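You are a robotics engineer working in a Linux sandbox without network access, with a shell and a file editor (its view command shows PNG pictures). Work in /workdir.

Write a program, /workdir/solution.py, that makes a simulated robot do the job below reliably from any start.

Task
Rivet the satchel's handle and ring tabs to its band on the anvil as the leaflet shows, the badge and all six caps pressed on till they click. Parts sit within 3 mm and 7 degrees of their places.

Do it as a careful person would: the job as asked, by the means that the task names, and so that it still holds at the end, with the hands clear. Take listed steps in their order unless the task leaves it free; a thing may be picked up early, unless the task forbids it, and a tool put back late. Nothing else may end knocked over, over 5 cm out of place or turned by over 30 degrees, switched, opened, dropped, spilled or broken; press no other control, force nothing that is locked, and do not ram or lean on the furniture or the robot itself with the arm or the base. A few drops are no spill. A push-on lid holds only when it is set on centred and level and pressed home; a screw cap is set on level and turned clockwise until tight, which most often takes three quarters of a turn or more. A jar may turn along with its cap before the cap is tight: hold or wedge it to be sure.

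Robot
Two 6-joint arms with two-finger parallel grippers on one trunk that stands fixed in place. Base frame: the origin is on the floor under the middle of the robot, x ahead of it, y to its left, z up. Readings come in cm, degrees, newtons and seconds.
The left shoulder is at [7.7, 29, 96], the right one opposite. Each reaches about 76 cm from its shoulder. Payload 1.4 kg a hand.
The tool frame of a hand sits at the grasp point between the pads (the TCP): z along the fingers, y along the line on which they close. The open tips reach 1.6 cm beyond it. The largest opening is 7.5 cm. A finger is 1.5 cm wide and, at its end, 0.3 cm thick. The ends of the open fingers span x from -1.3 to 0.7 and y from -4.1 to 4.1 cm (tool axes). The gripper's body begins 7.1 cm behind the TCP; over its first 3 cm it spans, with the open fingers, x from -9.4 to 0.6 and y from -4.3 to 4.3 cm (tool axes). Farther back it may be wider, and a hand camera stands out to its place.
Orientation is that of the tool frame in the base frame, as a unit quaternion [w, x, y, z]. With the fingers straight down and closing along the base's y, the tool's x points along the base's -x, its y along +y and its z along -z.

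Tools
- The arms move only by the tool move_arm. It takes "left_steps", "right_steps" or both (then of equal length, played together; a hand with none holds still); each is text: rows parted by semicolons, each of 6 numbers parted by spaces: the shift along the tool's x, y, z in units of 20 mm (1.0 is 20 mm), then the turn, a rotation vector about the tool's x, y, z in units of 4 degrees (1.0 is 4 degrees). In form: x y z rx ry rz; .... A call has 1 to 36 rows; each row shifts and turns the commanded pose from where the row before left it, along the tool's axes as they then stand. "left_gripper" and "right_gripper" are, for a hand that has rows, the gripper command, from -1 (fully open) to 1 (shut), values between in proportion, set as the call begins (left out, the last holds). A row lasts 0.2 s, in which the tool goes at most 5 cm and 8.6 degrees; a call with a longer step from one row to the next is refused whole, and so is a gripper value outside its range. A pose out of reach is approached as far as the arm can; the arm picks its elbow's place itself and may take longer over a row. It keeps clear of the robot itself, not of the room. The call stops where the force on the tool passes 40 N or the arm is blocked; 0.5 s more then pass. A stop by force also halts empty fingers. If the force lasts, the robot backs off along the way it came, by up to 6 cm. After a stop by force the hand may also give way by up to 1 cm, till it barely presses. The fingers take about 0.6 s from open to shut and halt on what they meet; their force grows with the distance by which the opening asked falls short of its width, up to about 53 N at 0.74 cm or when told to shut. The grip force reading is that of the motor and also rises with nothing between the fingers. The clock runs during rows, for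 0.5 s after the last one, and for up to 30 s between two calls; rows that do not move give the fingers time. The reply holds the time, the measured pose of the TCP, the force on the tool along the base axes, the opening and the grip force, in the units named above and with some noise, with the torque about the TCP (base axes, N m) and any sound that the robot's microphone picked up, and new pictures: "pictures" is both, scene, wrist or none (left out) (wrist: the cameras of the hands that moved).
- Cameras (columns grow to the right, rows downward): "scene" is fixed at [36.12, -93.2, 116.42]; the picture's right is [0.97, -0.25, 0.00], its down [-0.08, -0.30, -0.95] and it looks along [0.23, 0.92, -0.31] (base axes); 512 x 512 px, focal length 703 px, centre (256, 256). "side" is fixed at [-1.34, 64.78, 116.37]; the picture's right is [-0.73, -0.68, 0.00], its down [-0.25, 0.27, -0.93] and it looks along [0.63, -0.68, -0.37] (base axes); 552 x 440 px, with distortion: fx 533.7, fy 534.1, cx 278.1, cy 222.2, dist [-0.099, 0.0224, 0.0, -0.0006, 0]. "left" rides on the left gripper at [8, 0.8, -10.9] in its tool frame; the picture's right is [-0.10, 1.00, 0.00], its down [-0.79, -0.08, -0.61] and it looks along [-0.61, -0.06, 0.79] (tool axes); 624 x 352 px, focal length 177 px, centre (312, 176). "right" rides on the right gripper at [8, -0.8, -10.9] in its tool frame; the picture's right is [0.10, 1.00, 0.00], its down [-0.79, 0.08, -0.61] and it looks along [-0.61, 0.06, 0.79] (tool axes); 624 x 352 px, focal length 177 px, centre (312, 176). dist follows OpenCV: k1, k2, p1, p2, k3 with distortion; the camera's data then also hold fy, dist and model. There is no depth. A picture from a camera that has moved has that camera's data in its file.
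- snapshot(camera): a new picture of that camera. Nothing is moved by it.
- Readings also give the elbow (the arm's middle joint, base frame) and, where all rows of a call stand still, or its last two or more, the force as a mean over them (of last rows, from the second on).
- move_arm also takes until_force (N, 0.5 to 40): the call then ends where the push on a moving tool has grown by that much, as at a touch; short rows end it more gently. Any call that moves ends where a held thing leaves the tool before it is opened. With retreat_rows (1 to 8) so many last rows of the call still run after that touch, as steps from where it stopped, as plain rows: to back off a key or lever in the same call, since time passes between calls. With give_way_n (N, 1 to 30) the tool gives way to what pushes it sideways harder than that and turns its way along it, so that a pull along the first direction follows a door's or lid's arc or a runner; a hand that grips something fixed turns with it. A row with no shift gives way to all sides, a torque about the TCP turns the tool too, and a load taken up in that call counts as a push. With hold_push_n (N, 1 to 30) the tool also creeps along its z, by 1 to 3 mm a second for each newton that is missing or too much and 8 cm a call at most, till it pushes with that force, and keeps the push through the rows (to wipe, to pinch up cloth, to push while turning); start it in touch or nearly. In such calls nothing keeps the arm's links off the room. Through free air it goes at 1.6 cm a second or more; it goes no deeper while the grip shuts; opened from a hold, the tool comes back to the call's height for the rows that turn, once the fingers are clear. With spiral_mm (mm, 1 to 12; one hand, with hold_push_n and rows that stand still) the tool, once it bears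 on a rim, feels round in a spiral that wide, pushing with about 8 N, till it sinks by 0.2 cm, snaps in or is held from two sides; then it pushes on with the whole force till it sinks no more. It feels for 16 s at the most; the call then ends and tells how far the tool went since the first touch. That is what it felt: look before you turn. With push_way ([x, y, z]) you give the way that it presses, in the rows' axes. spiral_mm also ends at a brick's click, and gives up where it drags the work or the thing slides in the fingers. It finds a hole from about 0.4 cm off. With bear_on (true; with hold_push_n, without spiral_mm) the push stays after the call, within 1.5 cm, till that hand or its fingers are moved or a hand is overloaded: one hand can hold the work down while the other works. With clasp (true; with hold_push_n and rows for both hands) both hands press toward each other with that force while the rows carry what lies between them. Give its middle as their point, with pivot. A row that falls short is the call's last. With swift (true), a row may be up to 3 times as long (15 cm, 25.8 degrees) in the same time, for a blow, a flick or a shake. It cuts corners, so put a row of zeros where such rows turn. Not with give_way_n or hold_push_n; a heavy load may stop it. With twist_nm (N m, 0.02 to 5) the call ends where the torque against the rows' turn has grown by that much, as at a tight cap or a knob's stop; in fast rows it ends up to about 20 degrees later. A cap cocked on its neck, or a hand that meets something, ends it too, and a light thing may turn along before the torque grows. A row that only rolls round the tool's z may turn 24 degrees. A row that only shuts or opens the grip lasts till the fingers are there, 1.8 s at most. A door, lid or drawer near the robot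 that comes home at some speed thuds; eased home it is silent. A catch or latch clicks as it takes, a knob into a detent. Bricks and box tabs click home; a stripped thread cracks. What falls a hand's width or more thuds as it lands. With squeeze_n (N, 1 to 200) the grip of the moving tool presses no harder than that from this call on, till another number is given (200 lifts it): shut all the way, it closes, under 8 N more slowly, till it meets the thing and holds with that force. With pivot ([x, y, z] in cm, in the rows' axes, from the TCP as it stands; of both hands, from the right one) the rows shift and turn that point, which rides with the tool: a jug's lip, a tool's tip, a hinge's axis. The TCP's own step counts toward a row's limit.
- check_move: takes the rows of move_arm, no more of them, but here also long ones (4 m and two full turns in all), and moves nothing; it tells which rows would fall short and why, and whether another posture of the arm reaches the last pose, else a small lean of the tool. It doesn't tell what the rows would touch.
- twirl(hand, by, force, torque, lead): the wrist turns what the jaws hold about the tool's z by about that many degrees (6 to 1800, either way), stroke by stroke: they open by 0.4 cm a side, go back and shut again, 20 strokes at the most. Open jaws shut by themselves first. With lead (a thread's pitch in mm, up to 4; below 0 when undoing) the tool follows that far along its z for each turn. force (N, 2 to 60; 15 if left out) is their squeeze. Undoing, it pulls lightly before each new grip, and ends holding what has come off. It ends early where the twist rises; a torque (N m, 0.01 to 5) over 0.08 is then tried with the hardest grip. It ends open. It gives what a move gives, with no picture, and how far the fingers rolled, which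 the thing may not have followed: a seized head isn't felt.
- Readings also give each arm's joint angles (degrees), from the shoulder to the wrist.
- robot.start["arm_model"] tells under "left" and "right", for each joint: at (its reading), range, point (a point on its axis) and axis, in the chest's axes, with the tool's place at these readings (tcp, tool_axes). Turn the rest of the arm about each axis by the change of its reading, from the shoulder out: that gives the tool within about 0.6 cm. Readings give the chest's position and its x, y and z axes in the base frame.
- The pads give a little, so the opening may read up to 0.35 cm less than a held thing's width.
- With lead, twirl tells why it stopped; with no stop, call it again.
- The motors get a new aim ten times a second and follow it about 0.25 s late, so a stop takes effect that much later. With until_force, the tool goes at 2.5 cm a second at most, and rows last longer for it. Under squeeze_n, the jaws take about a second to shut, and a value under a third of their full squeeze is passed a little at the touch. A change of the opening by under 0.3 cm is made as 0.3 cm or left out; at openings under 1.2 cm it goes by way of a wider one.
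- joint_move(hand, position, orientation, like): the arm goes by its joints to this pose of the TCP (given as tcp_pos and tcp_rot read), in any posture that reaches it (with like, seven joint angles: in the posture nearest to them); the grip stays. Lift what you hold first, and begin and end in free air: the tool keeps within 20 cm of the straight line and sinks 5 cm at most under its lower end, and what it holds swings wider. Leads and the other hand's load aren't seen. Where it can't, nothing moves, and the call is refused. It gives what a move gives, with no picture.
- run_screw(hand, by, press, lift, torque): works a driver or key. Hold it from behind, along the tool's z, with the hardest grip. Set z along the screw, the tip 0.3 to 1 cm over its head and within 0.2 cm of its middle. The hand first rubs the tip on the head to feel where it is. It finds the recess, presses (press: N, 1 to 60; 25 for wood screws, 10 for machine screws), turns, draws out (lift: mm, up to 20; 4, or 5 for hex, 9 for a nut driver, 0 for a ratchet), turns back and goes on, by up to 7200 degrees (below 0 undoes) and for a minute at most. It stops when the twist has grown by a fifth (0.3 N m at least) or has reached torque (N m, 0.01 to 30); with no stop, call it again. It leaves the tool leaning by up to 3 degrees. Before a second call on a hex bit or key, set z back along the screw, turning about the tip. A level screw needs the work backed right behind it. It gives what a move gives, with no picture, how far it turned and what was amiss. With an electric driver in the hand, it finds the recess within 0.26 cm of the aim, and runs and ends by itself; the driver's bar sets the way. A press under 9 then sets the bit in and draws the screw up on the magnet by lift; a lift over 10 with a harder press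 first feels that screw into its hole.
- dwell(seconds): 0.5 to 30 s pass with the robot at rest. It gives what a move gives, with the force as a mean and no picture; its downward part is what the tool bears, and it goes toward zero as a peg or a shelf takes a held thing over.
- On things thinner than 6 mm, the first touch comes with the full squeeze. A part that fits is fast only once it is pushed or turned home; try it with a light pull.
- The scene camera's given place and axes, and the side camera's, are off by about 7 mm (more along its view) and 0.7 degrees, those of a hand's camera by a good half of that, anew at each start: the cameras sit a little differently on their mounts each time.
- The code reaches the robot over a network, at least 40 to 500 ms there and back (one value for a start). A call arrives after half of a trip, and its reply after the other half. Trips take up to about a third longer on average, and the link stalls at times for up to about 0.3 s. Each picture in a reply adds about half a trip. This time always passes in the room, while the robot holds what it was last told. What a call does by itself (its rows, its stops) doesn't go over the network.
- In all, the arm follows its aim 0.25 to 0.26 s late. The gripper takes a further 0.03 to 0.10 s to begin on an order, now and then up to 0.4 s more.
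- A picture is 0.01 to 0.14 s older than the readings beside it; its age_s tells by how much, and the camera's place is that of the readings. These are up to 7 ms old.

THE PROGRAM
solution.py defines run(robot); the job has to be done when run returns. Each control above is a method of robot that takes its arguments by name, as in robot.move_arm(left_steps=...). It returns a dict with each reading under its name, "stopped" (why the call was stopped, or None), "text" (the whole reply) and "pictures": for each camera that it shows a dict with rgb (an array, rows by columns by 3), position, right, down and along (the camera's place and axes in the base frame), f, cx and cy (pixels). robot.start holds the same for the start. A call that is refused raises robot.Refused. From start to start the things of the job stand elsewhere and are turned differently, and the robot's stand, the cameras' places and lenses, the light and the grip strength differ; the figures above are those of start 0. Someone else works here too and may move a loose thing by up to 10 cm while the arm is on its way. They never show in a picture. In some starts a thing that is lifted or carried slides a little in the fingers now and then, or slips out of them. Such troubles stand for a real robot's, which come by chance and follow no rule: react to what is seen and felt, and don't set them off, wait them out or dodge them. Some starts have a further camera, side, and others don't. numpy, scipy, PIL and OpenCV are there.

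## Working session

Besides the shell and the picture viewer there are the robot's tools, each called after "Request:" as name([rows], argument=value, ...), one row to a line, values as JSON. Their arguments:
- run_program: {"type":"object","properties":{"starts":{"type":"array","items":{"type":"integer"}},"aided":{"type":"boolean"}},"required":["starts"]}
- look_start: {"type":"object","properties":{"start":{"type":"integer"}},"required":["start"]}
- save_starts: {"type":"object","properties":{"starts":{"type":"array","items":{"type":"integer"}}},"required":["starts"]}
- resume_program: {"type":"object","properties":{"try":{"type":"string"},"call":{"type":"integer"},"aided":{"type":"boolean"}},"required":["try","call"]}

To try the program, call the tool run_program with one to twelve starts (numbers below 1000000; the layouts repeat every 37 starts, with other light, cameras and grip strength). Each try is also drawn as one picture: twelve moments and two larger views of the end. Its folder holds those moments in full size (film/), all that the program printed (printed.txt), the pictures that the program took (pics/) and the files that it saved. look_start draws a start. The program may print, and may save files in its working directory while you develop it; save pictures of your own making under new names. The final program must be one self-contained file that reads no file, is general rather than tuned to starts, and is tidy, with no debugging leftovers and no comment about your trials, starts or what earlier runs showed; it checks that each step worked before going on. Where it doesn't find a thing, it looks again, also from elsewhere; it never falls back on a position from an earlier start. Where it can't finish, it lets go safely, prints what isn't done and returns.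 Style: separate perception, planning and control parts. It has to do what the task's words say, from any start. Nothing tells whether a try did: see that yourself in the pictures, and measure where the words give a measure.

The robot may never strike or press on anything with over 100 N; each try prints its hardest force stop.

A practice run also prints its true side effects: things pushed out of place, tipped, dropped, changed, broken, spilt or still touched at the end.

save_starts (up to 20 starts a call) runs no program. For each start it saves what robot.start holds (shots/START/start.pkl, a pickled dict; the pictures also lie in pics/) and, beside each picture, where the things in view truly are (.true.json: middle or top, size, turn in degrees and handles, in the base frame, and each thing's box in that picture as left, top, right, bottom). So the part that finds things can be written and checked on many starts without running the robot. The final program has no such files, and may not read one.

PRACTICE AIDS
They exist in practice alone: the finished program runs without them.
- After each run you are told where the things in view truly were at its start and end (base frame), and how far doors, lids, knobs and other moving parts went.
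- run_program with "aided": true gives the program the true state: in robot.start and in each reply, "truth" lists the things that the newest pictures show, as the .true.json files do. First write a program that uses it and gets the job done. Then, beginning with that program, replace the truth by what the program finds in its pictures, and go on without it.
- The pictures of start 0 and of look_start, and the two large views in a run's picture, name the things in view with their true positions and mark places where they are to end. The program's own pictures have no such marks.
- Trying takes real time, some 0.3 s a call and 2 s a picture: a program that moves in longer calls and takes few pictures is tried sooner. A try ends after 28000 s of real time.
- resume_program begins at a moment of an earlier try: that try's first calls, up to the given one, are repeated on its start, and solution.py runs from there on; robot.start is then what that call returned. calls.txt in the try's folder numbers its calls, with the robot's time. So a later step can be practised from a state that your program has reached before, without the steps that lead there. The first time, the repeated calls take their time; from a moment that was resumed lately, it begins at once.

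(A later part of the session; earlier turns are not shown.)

```bash
cd /workdir && ls src && cat src/23_find.py
```

```text
10_geometry.py
20_camera.py
21_shapes.py
22_parts.py
23_find.py
24_scene.py
25_scene.py
26_survey.py
30_plan.py
40_arm.py
50_hands.py
60_job.py


def ramp(values, low, high):
    return np.clip((values - low) / (high - low), 0, 1)


# How much colours, given by their channels, look like a material, from 0 to 1.
MATERIALS = {
    "light": lambda c: ramp(c("grey"), 0, 1.1),
    "gold": lambda c: ramp(c("gold"), 0.08, 0.3),
    "brown": lambda c: ramp(c("gold"), -0.04, -0.15) * ramp(c("grey"), 0.75, 0.55) * ramp(c("red"), 0.03, 0.1),
    "orange": lambda c: ramp(c("red"), 0.16, 0.22) * ramp(c("grey"), 0.45, 0.65),
    "wood": lambda c: ramp(abs(c("red") - 0.13), 0.1, 0.04) * ramp(c("gold"), -0.15, -0.05),
    "green": lambda c: ramp(c("red"), 0.0, -0.12) * ramp(c("gold"), 0.05, 0.2),
    "grey": lambda c: ramp(abs(c("red")), 0.07, 0.03) * ramp(c("grey"), 0.5, 0.75),
}


class Plan:
    """Looks down on the table: the views are laid out on a level of the bench, in cells of a fixed size."""

    def __init__(self, views, bench, screens=(), cell=0.2, low=(-27, -38), high=(30, 54)):
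        self.views, self.bench, self.screens, self.cell, self.mosaics = views, bench, screens, cell, {}
        self.grid = np.stack(np.meshgrid(*(np.arange(a, b, cell) for a, b in zip(low, high))), -1)

    def mosaic(self, material, height):
        """How much each cell looks like the material. Near views count most, and those hardly in
        which a screen may hide the cell."""
        if (material, height) not in self.mosaics:
            points = apply(self.bench, np.dstack([self.grid, np.full(self.grid.shape[:2], height)]))
            total = weights = 0
            for view in self.views:
                pixels, trust = view.project(points), np.full_like(view.clear, 30)
                for body in self.screens:
                    for piece in body.shape.solids:
                        fill(trust, view.project(apply(body.pose, piece.corners)))
                weight = sample(view.clear * trust, pixels, cv2.INTER_NEAREST) * norm(points - view.camera[:3, 3]) ** -3.0
                total = total + weight * MATERIALS[material](functools.partial(channel, view.values("rgb", pixels)))
                weights = weights + weight
            self.mosaics[material, height] = (total / np.maximum(weights, 1e-9)).astype(np.float32)
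        return self.mosaics[material, height]

    def is_ours(self, place):
        """Whether a small part at this place belongs to the job, and not to the one beside it."""
        x, y, _ = apply(inverse(self.bench), place)
        return x > -23 and y < 33

    def peaks(self, material, height, least):
        """The places at this height that look more like the material than those round them, the best first."""
        likeness = cv2.GaussianBlur(self.mosaic(material, height), (0, 0), 0.8)
        tops = (likeness == cv2.dilate(likeness, np.ones((7, 7)))) & (likeness > least)
        cells = self.grid[tops][np.argsort(-likeness[tops])]
        return apply(self.bench, prism(cells, height))

    def kernel(self, yaw, inside, reach):
        """A patch turned by yaw that averages over the cells where inside(along, across) holds."""
        ticks = np.arange(-int(reach / self.cell), int(reach / self.cell) + 1) * self.cell
        turned = (ticks + 1j * ticks[:, None]) * np.exp(-1j * np.radians(yaw))
        patch = inside(turned.real, turned.imag).astype(np.float32)
        return patch / patch.sum()

    def search(self, shape, level, count, known, stands=()):
        """The best (score, pose) pairs for a shape on this level, beside the known bodies and over the stands."""
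        terms, yaws, reach = PATTERNS[shape]
        best, best_yaws = -np.inf, 0
        for yaw in yaws:
            scores = sum(weight * cv2.filter2D(self.mosaic(material, level + height), -1, self.kernel(yaw, inside, reach),
                                               borderType=cv2.BORDER_REPLICATE) for weight, material, height, inside in terms)
            best, best_yaws = np.maximum(best, scores), np.where(scores > best, yaw, best_yaws)
        taken = np.zeros(self.grid.shape[:2], np.uint8)
        for body in known:
            for piece in body.shape.solids:
                corners = apply(inverse(self.bench) @ body.pose, piece.corners)
                fill(taken, (corners[:, :2] - self.grid[0, 0]) / self.cell)
        best, found = best - cv2.dilate(taken, np.ones((9, 9))), []
        for stand in stands:
            best -= norm(self.grid - apply(inverse(self.bench), stand.place)[:2]) > stand.shape.radius
        for _ in range(count):
            cell = np.unravel_index(best.argmax(), best.shape)
            found.append((best[cell], self.bench @ pose((*self.grid[cell], level), best_yaws[cell] * Z)))
            best[norm(self.grid - self.grid[cell]) < 2.5] = -np.inf
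        return found


def box(half_length, half_width, x=0.0, y=0.0):
    return lambda along, across: (abs(along - x) < half_length) & (abs(across - y) < half_width)


def rim(inner, outer):
    return lambda along, across: box(*outer)(along, across) & ~box(*inner)(along, across)


def mirrored(inside):
    return lambda along, across: inside(abs(along), abs(across))


def round_posts(inner, outer):
    def inside(along, across):
        distance = np.hypot(abs(along[..., None] - POST_PLACES).min(-1), across)
        return (inner <= distance) & (distance < outer)
    return inside


# What each kind of thing looks like from above: its terms, each a weight, a material, a height
# and a region; the yaws at which it may stand; and how far the terms reach.
PATTERNS = {
    ANVIL: ([(1, "light", 2.6, box(13.5, 0.9)), (-2, "light", 0.8, rim((14.2, 1.3), (15, 2.9))),
             (1, "light", 0.8, rim((15.3, 3.3), (16.3, 4.3)))], np.arange(20, 161, 2), 17),
    BLOCK: ([(1, "wood", 1.2, box(5.8, 7.8)), (-1, "wood", 1.2, rim((6.3, 8.3), (8, 10)))], np.arange(0, 180, 3), 13),
    BAND: ([(1, "orange", 0.3, box(14, 1.8)), (-1, "orange", 0.3, rim((14.4, 2.2), (15.6, 3.2)))],
           np.arange(-90, 90, 2), 16),
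    STRIP: ([(-1, "light", 0.15, round_posts(0, 0.25)), (1, "light", 0.15, round_posts(0.45, 1.0)),
             (0.4, "grey", 0.15, box(13, 1.2)), (-0.3, "grey", 0.15, mirrored(box(8, 0.3, 0, 1.9)))],
            np.arange(-90, 90, 1.5), 14),
    HANDLE: ([(0.7, "brown", 0.3, mirrored(box(2.2, 1.0, 8.2))), (0.3, "brown", 4.6, box(2, 0.6)),
              (-0.7, "brown", 0.3, mirrored(lambda a, b: (a > 7) & rim((10.9, 1.5), (11.8, 2.4))(a, b)))],
             np.arange(0, 180, 3), 12.5),
    TAB: ([(0.6, "brown", 0.3, box(0.9, 0.9, 0.1)), (0.3, "gold", 2.7, box(0.2, 0.7, 1.6)),
           (0.3, "gold", 1.4, lambda a, b: box(0.2, 0.2, 1.6, 1.35)(a, abs(b))),
           (-0.6, "brown", 0.3, lambda a, b: (a < 0.8) & rim((1.2, 1.3), (1.8, 1.9))(a, b))], np.arange(0, 360, 10), 2.7),
    BADGE: ([(0.5, "green", 0.75, box(0.55, 0.25)), (0.5, "gold", 0.6, mirrored(box(0.3, 0.35, 1.4))),
             (-0.5, "gold", 0.6, rim((2.1, 1.1), (2.5, 1.7)))], np.arange(0, 180, 7.5), 3.1),
}


def refine(body, views, blockers=(), reaches=(3, 2, 1.5)):
    """Fits the body's pose to its outlines; returns the share of them that was found in place."""
    for reach in reaches:
        sightings = [trace(view, body, reach, blockers) for view in views]
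        adjust(sightings, [body], tolerance=reach / 2.5)
    return match_of(sightings)


def refine_from(starts, body, views, blockers, spread, enough=0.75):
    """Fits the body's pose from each of the starts until one matches well; keeps the best."""
    best = (-1, None)
    for start in starts:
        body.pose = start
        body.expect(spread)
        best = max(best, (refine(body, views, blockers, (4, 3, 2, 1.5, 1.5)), body.pose), key=lambda pair: pair[0])
        if best[0] > enough:
            break
    body.pose = best[1]
    return best[0]


def likely_poses(body, views, blockers, poses, axes, count=3):
    """Yields those of the poses, each shifted by up to 1.2 cm along two axes, that suit the views best."""
    shifts = np.array(list(itertools.product(np.arange(-12, 13) / 10, repeat=2))) @ axes
    scores, shown = np.zeros((2, len(poses), len(shifts)))
    for view in views:
        placed = outer_frame(view, body)
        inward = inverse(view.camera) @ placed @ inverse(body.pose)
        offsets = shifts @ inward[:3, :3].T
        for look, points, _, normals in outline_samples(view, body, blockers, spacing=2 + body.shape.radius / 4):
            steps = normals * np.maximum(0.06 * view.scale(apply(placed, points)), 1)[:, None]
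            for k, each in enumerate(poses):
                pixels = view.pixels(apply(inward @ each, points) + offsets[:, None])
                inside, outside = (view.values(look.channel, pixels + k * steps, look.stitched) for k in (-1, 1))
                clear = sample(view.clear, pixels, cv2.INTER_NEAREST)
                scores[k] += np.sum(np.sqrt(ramp(contrast(look, inside, outside), 0.02, 0.3)) * clear, 1)
                shown[k] += clear.sum(1)
    scores = scores / np.maximum(shown, 0.7 * shown.max() + 1) - 0.03 * norm(shifts)
    for _ in range(count):
        k, j = np.unravel_index(scores.argmax(), scores.shape)
        scores[max(k - 2, 0):k + 3, norm(shifts - shifts[j]) < 0.35] = -np.inf
        yield shifted(poses[k], shifts[j])


def refit(body, match_at, poses, axes, views, blockers, doubt):
    """Fits the body's pose from where it was, or from a likely pose if that matches better by
    more than the doubt; returns the match."""
    start = body.pose
    fits = [(match_at(start), body.pose)]
    if fits[0][0] < 1 - doubt:
        body.pose = start
        fits += [(match_at(each), body.pose) for each in list(likely_poses(body, views[:2], blockers, poses, axes))]
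    match, body.pose = max(fits, key=lambda fit: fit[0] + doubt * (fit is fits[0]))
    body.fits = [round(float(f[0]), 2) for f in fits]  #D
    return match


def refind(body, views, blockers):
    """Fits the pose of a standing part anew, also if it has been nudged; returns how well that matches."""
    spins = body.shape in ROUND and tilt_of(body.pose) % 140 < 40
    sweep = 0 if spins else min(50 / body.shape.radius, 20)

    def match_at(start):
        body.pose = start
        body.expect((0.15, 0.15, 0.1 if body.shape in ROUND else 0.02, 0, 0, sweep / 6))
        match = refine(body, views, blockers, (4, 3, 2, 1.5))
        return min(match, 0.2 + least_match([trace(view, body, 1.5, blockers) for view in views], body))

    poses = [nudged(body.pose, np.r_[0 * Z, turn * Z]) for turn in np.unique(np.linspace(-sweep, sweep, 15))]
    return refit(body, match_at, poses, np.array([X, Y]), views, blockers, 0.1)


PINCH = pose((0.1, 0, FINGER_END - 0.6))  # about where the pads hold a part


def track_shutting(body, view, blockers):
    """Fits the pose of a part that the fingers have just pushed into line, and that still stands."""
    if body.shape in ROUND:
        body.expect((0.1, 0.03, 0.06, 1, 2, 0))
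    else:
        up = view.fingers[2, :3]
        ahead = unit(np.cross(Y, up))
        body.expect((0.1, 0.05, 0.01, 3 if body.shape in TALL else 0.3, 0.05, 1),
                    frame(PINCH[:3, 3], ahead, np.cross(up, ahead), up))
    refine(body, [view], blockers, (6, 4, 3, 2, 1.5) if body.shape in TALL else (3, 2, 1.5))


def track(body, view, blockers):
    """Fits the pose of a held part, also if it has slid between the fingers."""
    def match_at(start):
        body.pose = start
        body.expect((0.1, 0.03, 0.06, 1, 2, 0) if body.shape in ROUND else
                    (0.04, 0.02, 0.02, 1.5 if body.shape in TALL else 0.3, 1.5, 0.3), None if body.shape in ROUND else PINCH)
        return refine(body, [view], blockers, (3, 2, 1.5))

    if body.shape in ROUND:
        start, match = body.pose, match_of([trace(view, body, 1.5, blockers)])
        body.fits = [round(float(match), 2), round(float(match_at(start)), 2)]  #D
        if match_at(start) < max(match + 0.3, 0.75):
            body.pose = start
        return
    turns = np.linspace(-1, 1, 21) * min(130 / body.shape.radius, 30)
    poses = [PINCH @ pose(turn=turn * Y) @ inverse(PINCH) @ body.pose for turn in turns]
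    refit(body, match_at, poses, np.array([X, Z]), [view], blockers, 0.25)


def best_views(views, place, blockers, count, radius=0.55):
    """The views that show most of a small thing at this place, and largest."""
    probes = place + radius * np.array([X, -X, Y, -Y, Z, 0 * Z])
    merits = [np.mean(view.shows(probes) & ~hidden(view, probes, blockers)) ** 3 * view.scale(place)
              if view.shows(place) else 0 for view in views]
    return [views[i] for i in np.argsort(merits)[::-1][:count] if merits[i] > 0.3 * max(merits)]


BORE_PROBES = np.array([prism(circle(0.42), 0), prism(circle(0.1), 0)])


def silhouette(view, body):
    """The pixels round a small body, and how much of each it covers."""
    middle = apply(body.pose, body.shape.middle)
    half = int(1.25 * view.scale(middle) * norm(view.rays(view.project(middle))) + 3)
    corner = np.round(view.project(middle)) - half
    drawn = np.zeros((8 * half, 8 * half), np.uint8)
    for piece in body.shape.solids:
        fill(drawn, (view.project(apply(body.pose, piece.corners)) - corner + 0.5) * 4 - 0.5, 255)
    drawn = cv2.resize(drawn.astype(np.float32) / 255, None, None, 0.25, 0.25, cv2.INTER_AREA)
    return np.dstack(np.meshgrid(*[np.arange(2 * half)] * 2)) + corner, cv2.GaussianBlur(drawn, (0, 0), 0.8)


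def bore_shows(view, cap):
    """How well a view should show a cap's bore, from 0 to 1."""
    facing = -unit(view.camera[:3, 3] - cap.place) @ cap.pose[:3, 2]
    return ramp(facing, 0.3, 0.55) * ramp(view.scale(cap.place), 6, 12) * view.shows(apply(cap.pose, BORE_PROBES)).all()


def bore_darkness(view, cap, shift):
    """How much darker than most of the rim round it a cap's bore is."""
    rim, bore = view.values("grey", view.project(apply(cap.pose, BORE_PROBES)) + shift)
    return 1 - bore.min() / max(np.percentile(rim, 20), 0.05)


def gold_match(body, views, play=0.25):
    """How well a gold body explains the gold round it, from about 1 down; each view may be off by the play."""
    misfit = total = 1e-6
    evidence = 0
    for view in views:
        pixels, drawn = silhouette(view, body)
        near, shift = cv2.dilate(drawn, np.ones((5, 5))) > 0.02, np.zeros(2)
        limit = play * view.scale(body.place)
        for step in (1, 1, 0):
            usable = sample(view.clear, pixels + shift) * near
            gold = ramp(view.values("gold", pixels + shift), 0.05, 0.43)
            seen, modelled = (np.tensordot(usable * each + 1e-9, pixels) / np.sum(usable * each + 1e-9)
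                              for each in (gold, drawn))
            shift = np.clip(shift + step * (seen - modelled), -limit, limit)
        misfit, total = misfit + np.sum(usable * (gold - drawn) ** 2), total + np.sum(usable * drawn ** 2)
        sharpness = body.shape is CAP and bore_shows(view, body)
        if sharpness:
            evidence += sharpness * np.clip(0.6 * (bore_darkness(view, body, shift) - 0.1 - 0.16 * sharpness), -0.08, 0.12)
    return 1 - misfit / total + np.clip(evidence, -0.15, 0.15)


# Each way that a post or cap can rest: the turn of its axis from upright, the height of its
# origin, and the point of its axis that looks like its middle.
RESTS = [(POST, 0, 0.0, 0.45), (POST, 106, 0.53, 0.5), (CAP, 0, 0.0, 0.45), (CAP, 90, 0.6, 0.45),
         (CAP, 180, 0.95, 0.45)]


def identify(place, level, views, blockers, rests=RESTS):
    """The post or cap, resting on this level, that best explains the gold at this place."""
    best = (-np.inf, None)
    for shape, tilt, height, middle in rests:
        options = []
        for yaw in np.arange(0, 360, 22.5) if tilt % 180 else [0]:
            guess = pose(turn=yaw * Z) @ pose(turn=tilt * Y)
            guess[:3, 3] = *(place - middle * guess[:3, 2])[:2], level + height
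            options.append(Body(shape, guess, (1, 1, 0.03, 0, 0, 20 * (tilt % 180 > 0))))
        body = max(options, key=lambda option: gold_match(option, views))
        refine(body, views, blockers, (2, 1.5, 1.5))
        best = max(best, (gold_match(body, views) - 0.015 * (tilt > 0), body), key=lambda pair: pair[0])
    return best


def reidentify(body, views, blockers):
    """What a post or cap turns out to be in these views, and how well that explains them."""
    level = apply(body.pose, body.shape.corners)[:, 2].min()
    return identify(triangulate(views, np.r_[apply(body.pose, 0.45 * Z)[:2], level + 0.45]), level, views, blockers)


def level_at(place, supports):
    """The height of the top of whatever lies under this place."""
    level = TABLE
    for body in supports:
        inward = inverse(body.pose)
        for piece in body.shape.solids:
            start, end = apply(inward, [(*place[:2], TABLE + 10), (*place[:2], TABLE)])
            level = max(level, TABLE + 10 * (1 - piece.crossed(start, end[None], 0)[0]))
    return TABLE + ANVIL_PLATE if abs(level - TABLE - 0.58) < 0.05 else level


def find_rivets(plan, supports, blockers, known):
    """The posts and caps that the plan shows besides the known ones; the surest first."""
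    options = []
    for height in (0, 1.0, 2.1, 2.85):
        for place in plan.peaks("gold", height + 0.45, 0.22):
            levels = (level_at(place + step, supports) for step in 0.45 * np.array([0 * X, X, -X, Y, -Y]))
            level = next((level for level in levels if abs(level - TABLE - height) < 0.45), None)
            place[2] = (level or 0) + 0.45
            if level is None or not plan.is_ours(place) or any(
                    body.shape.distance(apply(inverse(body.pose), [place])) < 0.35 for body in (*known, *blockers)):
                continue
            seeing = best_views(plan.views, place, blockers, 6)
            if len(seeing) > 1:
                place = triangulate(seeing, place)
                if np.percentile([view.values("gold", view.project(place)) for view in seeing], 30) > 0.14:
                    options.append(identify(place, level, seeing, blockers))
    found = []
    for score, body in sorted(options, key=lambda pair: -pair[0]):
        if score > 0.45 and all(norm((body.middle - other.middle)[:2]) > 0.95 for other in (*known, *found)):
            body.certainty = score
            found.append(body)
    print('rivets', [describe((b.certainty, b)) for b in found])  #D
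    return found


def triangulate(views, place):
    """Moves a place on its level to the middle of the gold that the views show round it."""
    ticks = np.linspace(-0.8, 0.8, 17)
    around = np.dstack([*np.meshgrid(ticks, ticks), np.zeros((17, 17))]).reshape(-1, 3)
    for _ in range(2):
        gold = np.mean([np.clip(view.values("gold", view.project(place + around)), 0, 0.4)
                        for view in views], 0)
        weight = np.maximum(gold - 0.5 * gold.max(), 0) + 1e-9
        place = place + weight @ around / weight.sum()
    return place
```

```bash
cd /workdir && sed -n 125,344p src/20_camera.py
```

```text
    def on_level(self, pixels, level):
        """The points at this height that the pixels show."""
        rays = self.rays(pixels)
        depth = (level - self.camera[2, 3]) / np.minimum(rays[..., 2:], -1e-3)
        return self.camera[:3, 3] + rays * depth

    def scale(self, points):
        """Pixels per cm at these points."""
        return self.focal / np.maximum((points - self.camera[:3, 3]) @ self.camera[:3, 2], 0.5)

    def beside_gripper(self, margin=2):
        mask = np.zeros(self.raw.shape[:2], np.uint8)
        body = np.array(list(itertools.product((-9.4, 0.7), (-4.6, 4.6), (-6.8, -10.0))))
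        for solid in finger_solids(self.opening) + [body]:
            fill(mask, self.pixels(apply(self.eye.grip, solid)))
        return 1 - cv2.dilate(mask, np.ones((2 * margin + 1,) * 2, np.uint8))

    def table_colour(self):
        """The commonest greyish colour where the table should be."""
        rows, columns = np.nonzero(self.clear[::4, ::4])
        spots = apply(inverse(self.eye.bench), self.on_level(np.c_[columns, rows] * 4.0, TABLE))
        colours = self.raw[rows * 4, columns * 4].astype(np.float32) + 1
        tint = np.log(colours[:, 2] / colours[:, 0])
        keep = np.all(abs(spots - 5 * Y) < (21, 35, np.inf), 1) & (abs(tint - 0.12) < 0.2) & (colours[:, 1] > 55)
        if keep.sum() < 50:
            return np.full(3, 130, np.float32) if self.eye.white is None else self.eye.white
        self.eye.white = np.median(colours[keep], 0)
        return self.eye.white

    def plain(self):
        """The picture without thin light lines, such as stitches."""
        return cv2.morphologyEx(self.raw, cv2.MORPH_OPEN, cv2.getStructuringElement(cv2.MORPH_ELLIPSE, (5, 5)))

    def values(self, name, pixels, stitched=False):
        return channel(sample(self.plain if stitched else self.raw, pixels) / self.white, name)

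    def shows(self, points):
        return sample(self.clear, self.project(points), cv2.INTER_NEAREST) > 0


def channel(colours, name):
    """White-balanced colours as "rgb", "grey", "red", "gold" or "brass"; the table is 1 or 0.
    Gold tells the metal from leather best, and brass puts its outline most truly."""
    red, green, blue = np.moveaxis(colours, -1, 0)
    if name == "grey":
        return (red + green + blue) / 3
    if name == "red":
        return (red - green) / (red + green + 0.15)
    if name == "gold":
        return 2 * ((green - blue) / (green + blue + 0.15) - 1.2 * channel(colours, "red"))
    if name == "brass":
        return (1.5 * green - 0.5 * red - blue) / (channel(colours, "grey") + 0.25)
    return colours


def sample(image, pixels, method=cv2.INTER_LINEAR):
    """The image's values at pixels of any array shape; zero outside it."""
    flat = np.asarray(pixels, np.float32).reshape(-1, 2)
    padded = np.resize(flat, (len(flat) // 512 + 1, 512, 2)) if len(flat) else np.zeros((1, 1, 2), np.float32)
    values = cv2.remap(image, padded, None, method).reshape(-1, *image.shape[2:])
    return values[:len(flat)].reshape(np.shape(pixels)[:-1] + image.shape[2:])


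class Body:
    """A rigid thing: its shape, its pose, and how far that may be from a first guess."""

    def __init__(self, shape, guess, spread=(0,) * 6):
        self.shape = shape
        self.pose = guess.copy()
        self.holder = None  # the eye of the hand that holds it; the pose is then in the tool frame
        self.berth = None  # where it last stood as a loose part
        self.certainty = np.inf  # how well a post or cap matched, until it has been looked at closely
        self.expect(spread)

    def expect(self, spread, about=None):
        """Takes the pose as the guess; the spread is along and round the axes of this frame, if one is given."""
        about = pose(self.place) if about is None else about
        lever = np.radians(np.cross(about[:3, 3] - self.place, np.eye(3)))
        moves = np.kron(np.eye(2), about[:3, :3].T) @ np.block([[np.eye(3), lever], [np.zeros((3, 3)), np.eye(3)]])
        self.guess, self.weights = self.pose.copy(), moves.T @ np.diag(np.maximum(spread, 1e-4) ** -2.0) @ moves

    @property
    def place(self):
        return self.pose[:3, 3]

    @property
    def middle(self):
        return apply(self.pose, self.shape.middle)


class Sighting:
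    """Where points of a body were found in a view, each measured along one picture direction;
    the noise of those that were not found is infinite."""

    def __init__(self, view, body, points, directions, pixels, noise):
        self.view, self.body, self.points, self.directions = view, body, points, directions
        self.offsets = np.sum(directions * pixels, 1)
        self.noise = np.broadcast_to(noise, len(points))

    def linearise(self):
        """The misfit in pixels and its slopes by nudges of the camera and of the body."""
        view, body = self.view, self.body
        outer = view.fingers if body.holder is view.eye else np.eye(4)
        world = apply(outer @ body.pose, self.points)
        seen = apply(inverse(view.camera), world)
        misfit = np.sum(self.directions * view.pixels(seen), 1) - self.offsets
        depth = np.maximum(seen[:, 2:], 0.5)
        along = -np.sum(self.directions * seen[:, :2], 1, keepdims=True) / depth
        slope = (np.c_[self.directions, along] * view.focal / depth) @ view.camera[:3, :3].T
        by_camera = -np.c_[slope, np.radians(np.cross(world - view.camera[:3, 3], slope))]
        slope = slope @ outer[:3, :3]
        by_body = np.c_[slope, np.radians(np.cross(self.points @ body.pose[:3, :3].T, slope))]
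        return misfit, by_camera * (body.holder is not view.eye), by_body

    def hits(self):
        """Which of the points were found where the body's pose puts them."""
        return np.isfinite(self.noise) & (abs(self.linearise()[0]) < 1)


def adjust(sightings, bodies=(), views=(), eyes=(), tolerance=1.0, rounds=2):
    """Moves the given bodies, views and eyes to fit the sightings."""
    slots, size = {}, 0
    for item in (*bodies, *views, *eyes):
        width = len(Eye.SPREAD) if item in eyes else 6
        slots[item], size = np.arange(size, size + width), size + width
    prior = block_diag(*(body.weights for body in bodies), *[np.diag(View.SLACK ** -2.0)] * len(views),
                       *[np.diag(Eye.SPREAD ** -2.0)] * len(eyes))
    for _ in range(rounds):
        normal = prior.copy()
        gradient = prior @ np.concatenate([twist_between(b.guess, b.pose) for b in bodies]
                                          + [v.slack for v in views] + [e.errors for e in eyes])
        for sighting in sightings:
            view = sighting.view
            misfit, by_camera, by_body = sighting.linearise()
            blocks = [(slots[item], slope) for item, slope in (
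                (sighting.body, by_body), (view, by_camera @ view.by_slack),
                (view.eye, by_camera @ view.by_errors)) if item in slots]
            if blocks:
                index, slope = np.concatenate([b[0] for b in blocks]), np.hstack([b[1] for b in blocks])
                weight = sighting.noise ** -2.0 / (1 + (misfit / tolerance) ** 2)
                normal[np.ix_(index, index)] += slope.T @ (slope * weight[:, None])
                gradient[index] += slope.T @ (weight * misfit)
        step = -np.linalg.solve(normal, gradient)
        for body in bodies:
            body.pose = nudged(body.pose, step[slots[body]])
        for eye in eyes:
            eye.errors = eye.errors + step[slots[eye]]
        for view in views:
            view.slack = view.slack + step[slots[view]]
            view.update()


def gold_spots(view):
    """The middles of the gold patches that are about as big as a post or a cap."""
    gold = cv2.GaussianBlur(channel(view.raw / view.white, "gold"), (0, 0), 0.9)
    count, labels, boxes, _ = cv2.connectedComponentsWithStats((gold > 0.14).astype(np.uint8))
    spots = []
    for label in range(1, count):
        left, top, width, height, area = boxes[label]
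        if area < 5 or max(width, height) > 60 or min(left, top) < 2:
            continue
        window = np.s_[top - 2:top + height + 2, left - 2:left + width + 2]
        if view.clear[window].shape != (height + 4, width + 4) or not view.clear[window].all():
            continue
        patch = gold[window] * (labels[window] == label)
        weight = np.clip(patch / patch.max() * 2.5 - 0.5, 0, 1)
        rows, columns = np.indices(weight.shape)
        pixel = np.array([np.sum(weight * columns), np.sum(weight * rows)]) / weight.sum()
        pixel += [left - 2, top - 2]
        place = view.on_level(pixel, TABLE + 0.5)
        area = weight.sum() / view.scale(place) ** 2 / norm(view.rays(pixel))
        if patch.max() > 0.2 and 0.35 < area < 2.0 and 12 < place[0] < 82 and abs(place[1]) < 60:
            spots.append(pixel)
    return np.reshape(spots, (-1, 2))


def match_patterns(seen, known, reach):
    """Pairs points of two plane patterns that differ by a small shift, turn and scale."""
    seen, known = seen[:, 0] + 1j * seen[:, 1], known[:, 0] + 1j * known[:, 1]
    best, pairs = 0, []
    for a, b in zip(*np.nonzero(abs(seen[:, None] - known) < reach)):
        for scale, turn in itertools.product((0.92, 1, 1.08), np.radians(np.linspace(-1.2, 1.2, 7) * reach)):
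            gaps = abs(((seen - seen[a]) * scale * np.exp(1j * turn) + known[b])[:, None] - known)
            score = np.exp(-(gaps.min(1) / 1.2) ** 2).sum()
            if score > best:
                best = score
                pairs = [(i, j) for i, j in enumerate(gaps.argmin(1))
                         if gaps[i, j] < 1.5 and gaps[:, j].argmin() == i]
    return pairs if len(pairs) >= 3 else []


def calibrate_on_spots(views):
    """Finds the eyes' errors from how the small gold parts line up between views."""
    def sight(view, body, pixel):
        return Sighting(view, body, np.zeros((2, 3)), np.eye(2), np.array([pixel] * 2), 0.5)

    marks, sightings, done = [], [], []
    for view in views:
        view.update()
        pixels = gold_spots(view)
        known = sum(other.eye is view.eye for other in done)
        done.append(view)
        eyes = list({other.eye: 0 for other in done})
        pairs = []
        if marks and len(pixels):
            pairs = match_patterns(view.on_level(pixels, TABLE + 0.5), np.array([m.place for m in marks]),
                                   8.0 if known < 2 else 3.0)
        if pairs:
            adjust(sightings + [sight(view, marks[j], pixels[i]) for i, j in pairs], marks, done, eyes, 4.0, 4)
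        for pixel in pixels:
            gaps = [norm(view.project(mark.place) - pixel) for mark in marks]
            if not gaps or min(gaps) > 3 + 0.4 * view.scale(view.on_level(pixel, TABLE)):
                marks.append(Body(None, pose(view.on_level(pixel, TABLE + 0.45)), (5, 5, 0.3, 0, 0, 0)))
                gaps.append(0)
            sightings.append(sight(view, marks[np.argmin(gaps)], pixel))
        adjust(sightings, marks, done, eyes, 1.0, 2)
    adjust(sightings, marks, done, eyes, 0.7, 4)
    return marks, sightings
```

```bash
cd /workdir && cat src/24_scene.py src/25_scene.py src/26_survey.py
```

```text
def fit_fingers(eye, views):
    """Finds where the fingers are in the camera's axes, from their dark outlines."""
    fingers = Body(None, np.eye(4), [0.4] * 3 + [0.25] * 3)
    fingers.holder = eye
    for reach in (10, 6, 3, 2, 1.5):
        sightings = []
        for view in views:
            view.clear = np.ones_like(view.clear)
            fingers.shape = Shape("fingers", [Piece(solid, DARK) for solid in finger_solids(view.opening)[:4]])
            sightings.append(trace(view, fingers, reach))
            sightings[-1].noise = np.where(sightings[-1].points[:, 2] > -3, sightings[-1].noise, np.inf)
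        adjust(sightings, [fingers], tolerance=reach / 2.5)
    eye.grip = eye.grip @ fingers.pose
    for view in views:
        view.update()
        view.balance()


class Scene:
    """What is known to be where: fixtures, loose parts, and the parts already in their places."""

    def __init__(self):
        self.anvil = None
        self.fixtures, self.loose, self.placed = [], [], []
        self.hints = []  # places where a missing part may be
        self.ghosts = {}  # posts and caps that a close look has not borne out, with their scores

    @property
    def bench(self):
        """The frame of the table: under the anvil's middle, x away from the front edge, y along the anvil."""
        return self.anvil.pose @ pose(turn=-90 * Z)

    def bodies(self, *excepted):
        return [body for body in self.fixtures + self.loose + self.placed if body not in excepted]

    def standing(self, *excepted):
        return [body for body in self.bodies(*excepted) if body.holder is None]

    def supports(self):
        """The things on which a small part may lie."""
        return [self.anvil] + [body for body in self.standing() if body.shape in (BLOCK, RACK, STRIP, BAND)]

    def top(self):
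        return max(apply(body.pose, body.shape.corners)[:, 2].max() for body in self.standing())

    def count(self, *shapes):
        return sum(body.shape in shapes for body in self.loose + self.placed)

    def missing(self, shape):
        return max(LARGE_PARTS.get(shape, [len(POST_PLACES)])[0] - self.count(shape), 0)

    def complete(self):
        return not any(self.missing(shape) for shape in (*LARGE_PARTS, *ROUND))

    def doubtful(self):
        """The posts and caps that need a close look: all but the clear, upright posts."""
        return [body for body in self.loose if body.certainty < (
            0.8 if body.shape is POST and tilt_of(body.pose) < 35 and self.count(POST) <= len(POST_PLACES) else np.inf)]

    def forget(self, body):
        for bodies in (self.loose, self.placed):
            if body in bodies:
                bodies.remove(body)

    def on_anvil(self, along=0.0, height=0.0, yaw=0.0):
        return self.anvil.pose @ pose((along, 0, ANVIL_TOP + height), yaw * Z)


class Watch:
    """The views of one approach, fitted together with everything that they show."""

    def __init__(self, scene, unsure=()):
        self.scene, self.views, self.sightings = scene, [], []
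        self.free = scene.standing(scene.anvil, *unsure)
        for body in self.free:
            body.expect((0.12, 0.12, 0, 0, 0, 0 if body.shape in ROUND else 0.4))

    def add(self, view):
        blockers = self.scene.bodies()
        shown = [self.scene.anvil] + [
            body for body in self.free if body.holder is None and (
                body.shape.radius > 5 or view.shows(body.place) and view.scale(body.place) > 5.5)]
        self.views.append(view)
        for reach in (3, 2, 1.5):
            fresh = [trace(view, body, reach, blockers) for body in shown]
            fresh = [s for s in fresh if np.isfinite(s.noise).sum() > max(0.4 * len(s.points), 2)]
            shown = [sighting.body for sighting in fresh]
            seen = [body for body in self.free if any(s.body is body for s in self.sightings + fresh)]
            adjust(self.sightings + fresh, seen, self.views, tolerance=reach / 2.5)
        self.sightings += fresh
        for body in seen:
            if body not in self.scene.placed:
                body.pose = body.guess
        return view


FLAT = (1, 1, 0, 0, 0, 4)  # the spread of a thing that stands on a known level

# How many there are of each of the larger parts, and the levels on which to look for them.
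LARGE_PARTS = {BAND: (1, (RACK_TOP, 0)), STRIP: (1, (RACK_TOP, 0)), HANDLE: (1, (0,)),
               BADGE: (1, (STAND_TOP, 0)), TAB: (2, (0, BLOCK_TOP))}
HOLDERS = {BAND: RACK, STRIP: RACK, BADGE: STAND, TAB: BLOCK}

# The least sum of pattern score and outline match at which a thing counts as found.
MERITS = {ANVIL: 1.0, BLOCK: 1.2, BAND: 1.3, STRIP: 1.1, HANDLE: 1.0, BADGE: 1.3, TAB: 1.1}


def find_large(plan, shape, levels, scene):
    """The thing of this shape that the plan shows best, besides the known ones; None if there is none."""
    known = [body for body in scene.loose + scene.placed if body.holder is None]
    stands = [body for body in scene.fixtures if body.shape is HOLDERS.get(shape)]
    for level in levels:
        merits = {}
        for score, guess in plan.search(shape, level, 3, known, stands * (level > 0)):
            if score > 0.2 and (shape is not BADGE or plan.is_ours(guess[:3, 3])):
                body = Body(shape, guess, FLAT)
                merits[body] = score + refine(body, plan.views, scene.bodies(), (4, 3, 2))
        print('  cand', shape.name, level, [(b.place[:2].round(), round(float(m), 2)) for b, m in merits.items()])  #D
        if merits and max(merits.values()) > MERITS[shape]:
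            return max(merits, key=merits.get)
        scene.hints += [body.place for body in merits if merits[body] > MERITS[shape] - 0.15]
    return None


def find_stand(body, views, scene):
    """Adds the rack or stand on which a part was found, if it is not known yet."""
    shape, height, sides = {BADGE: (STAND, STAND_TOP, [0]), BAND: (RACK, RACK_TOP, [-3.25, 3.25])}[body.shape]
    if body.place[2] > TABLE + 1 and all(other.shape is not shape for other in scene.fixtures):
        stands = [Body(shape, body.pose @ pose((0, side, -height)), FLAT) for side in sides]
        scene.fixtures.append(max(stands, key=lambda stand: refine(stand, views, scene.bodies(), (4, 3, 2))))


def find_missing_parts(scene, plan):
    for shape, (_, levels) in LARGE_PARTS.items():
        for _ in range(scene.missing(shape)):
            for body in filter(None, [find_large(plan, shape, levels, scene)]):
                scene.loose.append(body)
                if shape in (BADGE, BAND):
                    find_stand(body, plan.views, scene)


def find_missing_rivets(scene, plan):
    missing = scene.missing(POST) + scene.missing(CAP)
    if missing:
        known = [body for body in (*scene.standing(), *scene.ghosts) if body.shape in ROUND]
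        blockers = [body for body in scene.standing() if body.shape not in ROUND]
        scene.loose += find_rivets(plan, scene.supports(), blockers, known)[:missing]


def calibrate_on(bodies, views, blockers, reaches, marks=(), spots=()):
    """Fits the eyes' errors, the views and the bodies together."""
    eyes = list({view.eye: 0 for view in views})
    for reach in reaches:
        outlines = [trace(view, body, reach, blockers, noise=1) for view in views for body in bodies
                    if body.shape.radius > 5 or view.shows(body.place) and view.scale(body.place) > 6]
        adjust([*spots, *outlines], [*bodies, *marks], views, eyes, tolerance=reach / 3)


def read_scene(views):
    """Calibrates the eyes on the views of a first survey, and finds the larger things on the table."""
    scene = Scene()
    for eye in {view.eye: 0 for view in views}:
        fit_fingers(eye, [view for view in views if view.eye is eye])
    marks, spots = calibrate_on_spots(views)
    scene.anvil = find_large(Plan(views, pose(TABLE * Z), (), 0.25, (22, -36), (76, 42)), ANVIL, [0], scene)
    if scene.anvil is None:
        raise Trouble("the anvil is not to be seen")
    scene.fixtures.append(scene.anvil)
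    for view in views:
        view.eye.bench = scene.bench
        view.balance()
    calibrate_on([scene.anvil], views, [], (3, 2, 1.5), marks, spots)
    plan = Plan(views, scene.bench, [scene.anvil])
    scene.fixtures += filter(None, [find_large(plan, BLOCK, [0], scene)])
    find_missing_parts(scene, plan)
    calibrate_on([body for body in scene.bodies() if body.shape.radius > 5 and body.shape is not RACK],
                 views, scene.bodies(), (2, 1.5), marks, spots)
    for body in scene.loose:
        refine(body, views, scene.bodies(), (2, 1.5))
    return scene


def recalibrate(scene, views):
    """Improves the eyes' errors with everything that has been found since the first survey."""
    bodies = [body for body in scene.bodies() if body.shape not in (RACK, STAND) and tilt_of(body.pose) < 5]
    for body in bodies:
        body.expect((1, 1, 0, 0, 0, 0 if body.shape in ROUND else 4))
    calibrate_on(bodies, views, scene.bodies(), (2, 1.5))


# How far a part that was put in its place may be from there: across, up and tilted.
LEEWAY = {POST: (0.25, 0.3, 8.5), CAP: (0.25, 0.2, 14), BADGE: (0.16, 0.2, 12), TAB: (0.25, 0.3, 7),
          STRIP: (0.5, 0.55, 8), BAND: (0.4, 0.45, 6), HANDLE: (0.4, 0.45, 6)}
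YAW_LEEWAY = 4.5


def measure(body, home, views, blockers):
    """Fits the pose of a part that should be at home; tells whether it is there at all."""
    tilt = {POST: 15, CAP: 10, BADGE: 10, TAB: 5}.get(body.shape, 3)
    spread = (0.3, 0.3, 0.1 if body.shape is POST else 0.3, tilt, tilt, 0 if body.shape in ROUND else tilt)
    match = refine_from([shifted(home, height * Z) for height in (0, 0.5, 1.0)], body, views, blockers, spread, 0.6)
    body.match = match  #D
    return match > (0.65 if body.shape is BADGE else 0.33)


def sits_well(body, home, ends):
    """Whether a part is near enough to its home, also at these ends of it."""
    across, up, tilt = LEEWAY[body.shape]
    misses = apply(body.pose, ends) - apply(home, ends)
    return (norm(misses[:, :2]).max() < across and misses[:, 2].max() < up and tilt_of(body.pose) < tilt
            and (body.shape in ROUND or abs(twist_between(home, body.pose)[5]) < YAW_LEEWAY))


def measure_level(body, home, views, blockers):
    """Fits the pose of a part that is known to have the height and tilt of its home, if it shows well."""
    body.pose = levelled(body.pose, home)
    body.expect((0.2, 0.2, 0, 0, 0, 0 if body.shape in ROUND else 2))
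    if refine(body, views, blockers, (2, 1.5)) < 0.35:
        body.pose = body.guess


def gleams(post, views):
    """Whether the upper half of a standing post is gold in all the views that show it well."""
    shaft = post.place + np.outer(np.linspace(0.65, 1.25, 5), Z)
    for view in views:
        if view.shows(shaft).all() and view.scale(post.place) > 8:
            asides = np.outer(np.linspace(-0.25, 0.25, 11), unit(np.cross(post.place - view.camera[:3, 3], Z)))
            print('  gleam %.2f' % view.values("gold", view.project(shaft + asides[:, None])).mean(1).max(), end='')  #D
            if view.values("gold", view.project(shaft + asides[:, None])).mean(1).max() < 0.2:
                return False
    return True
```

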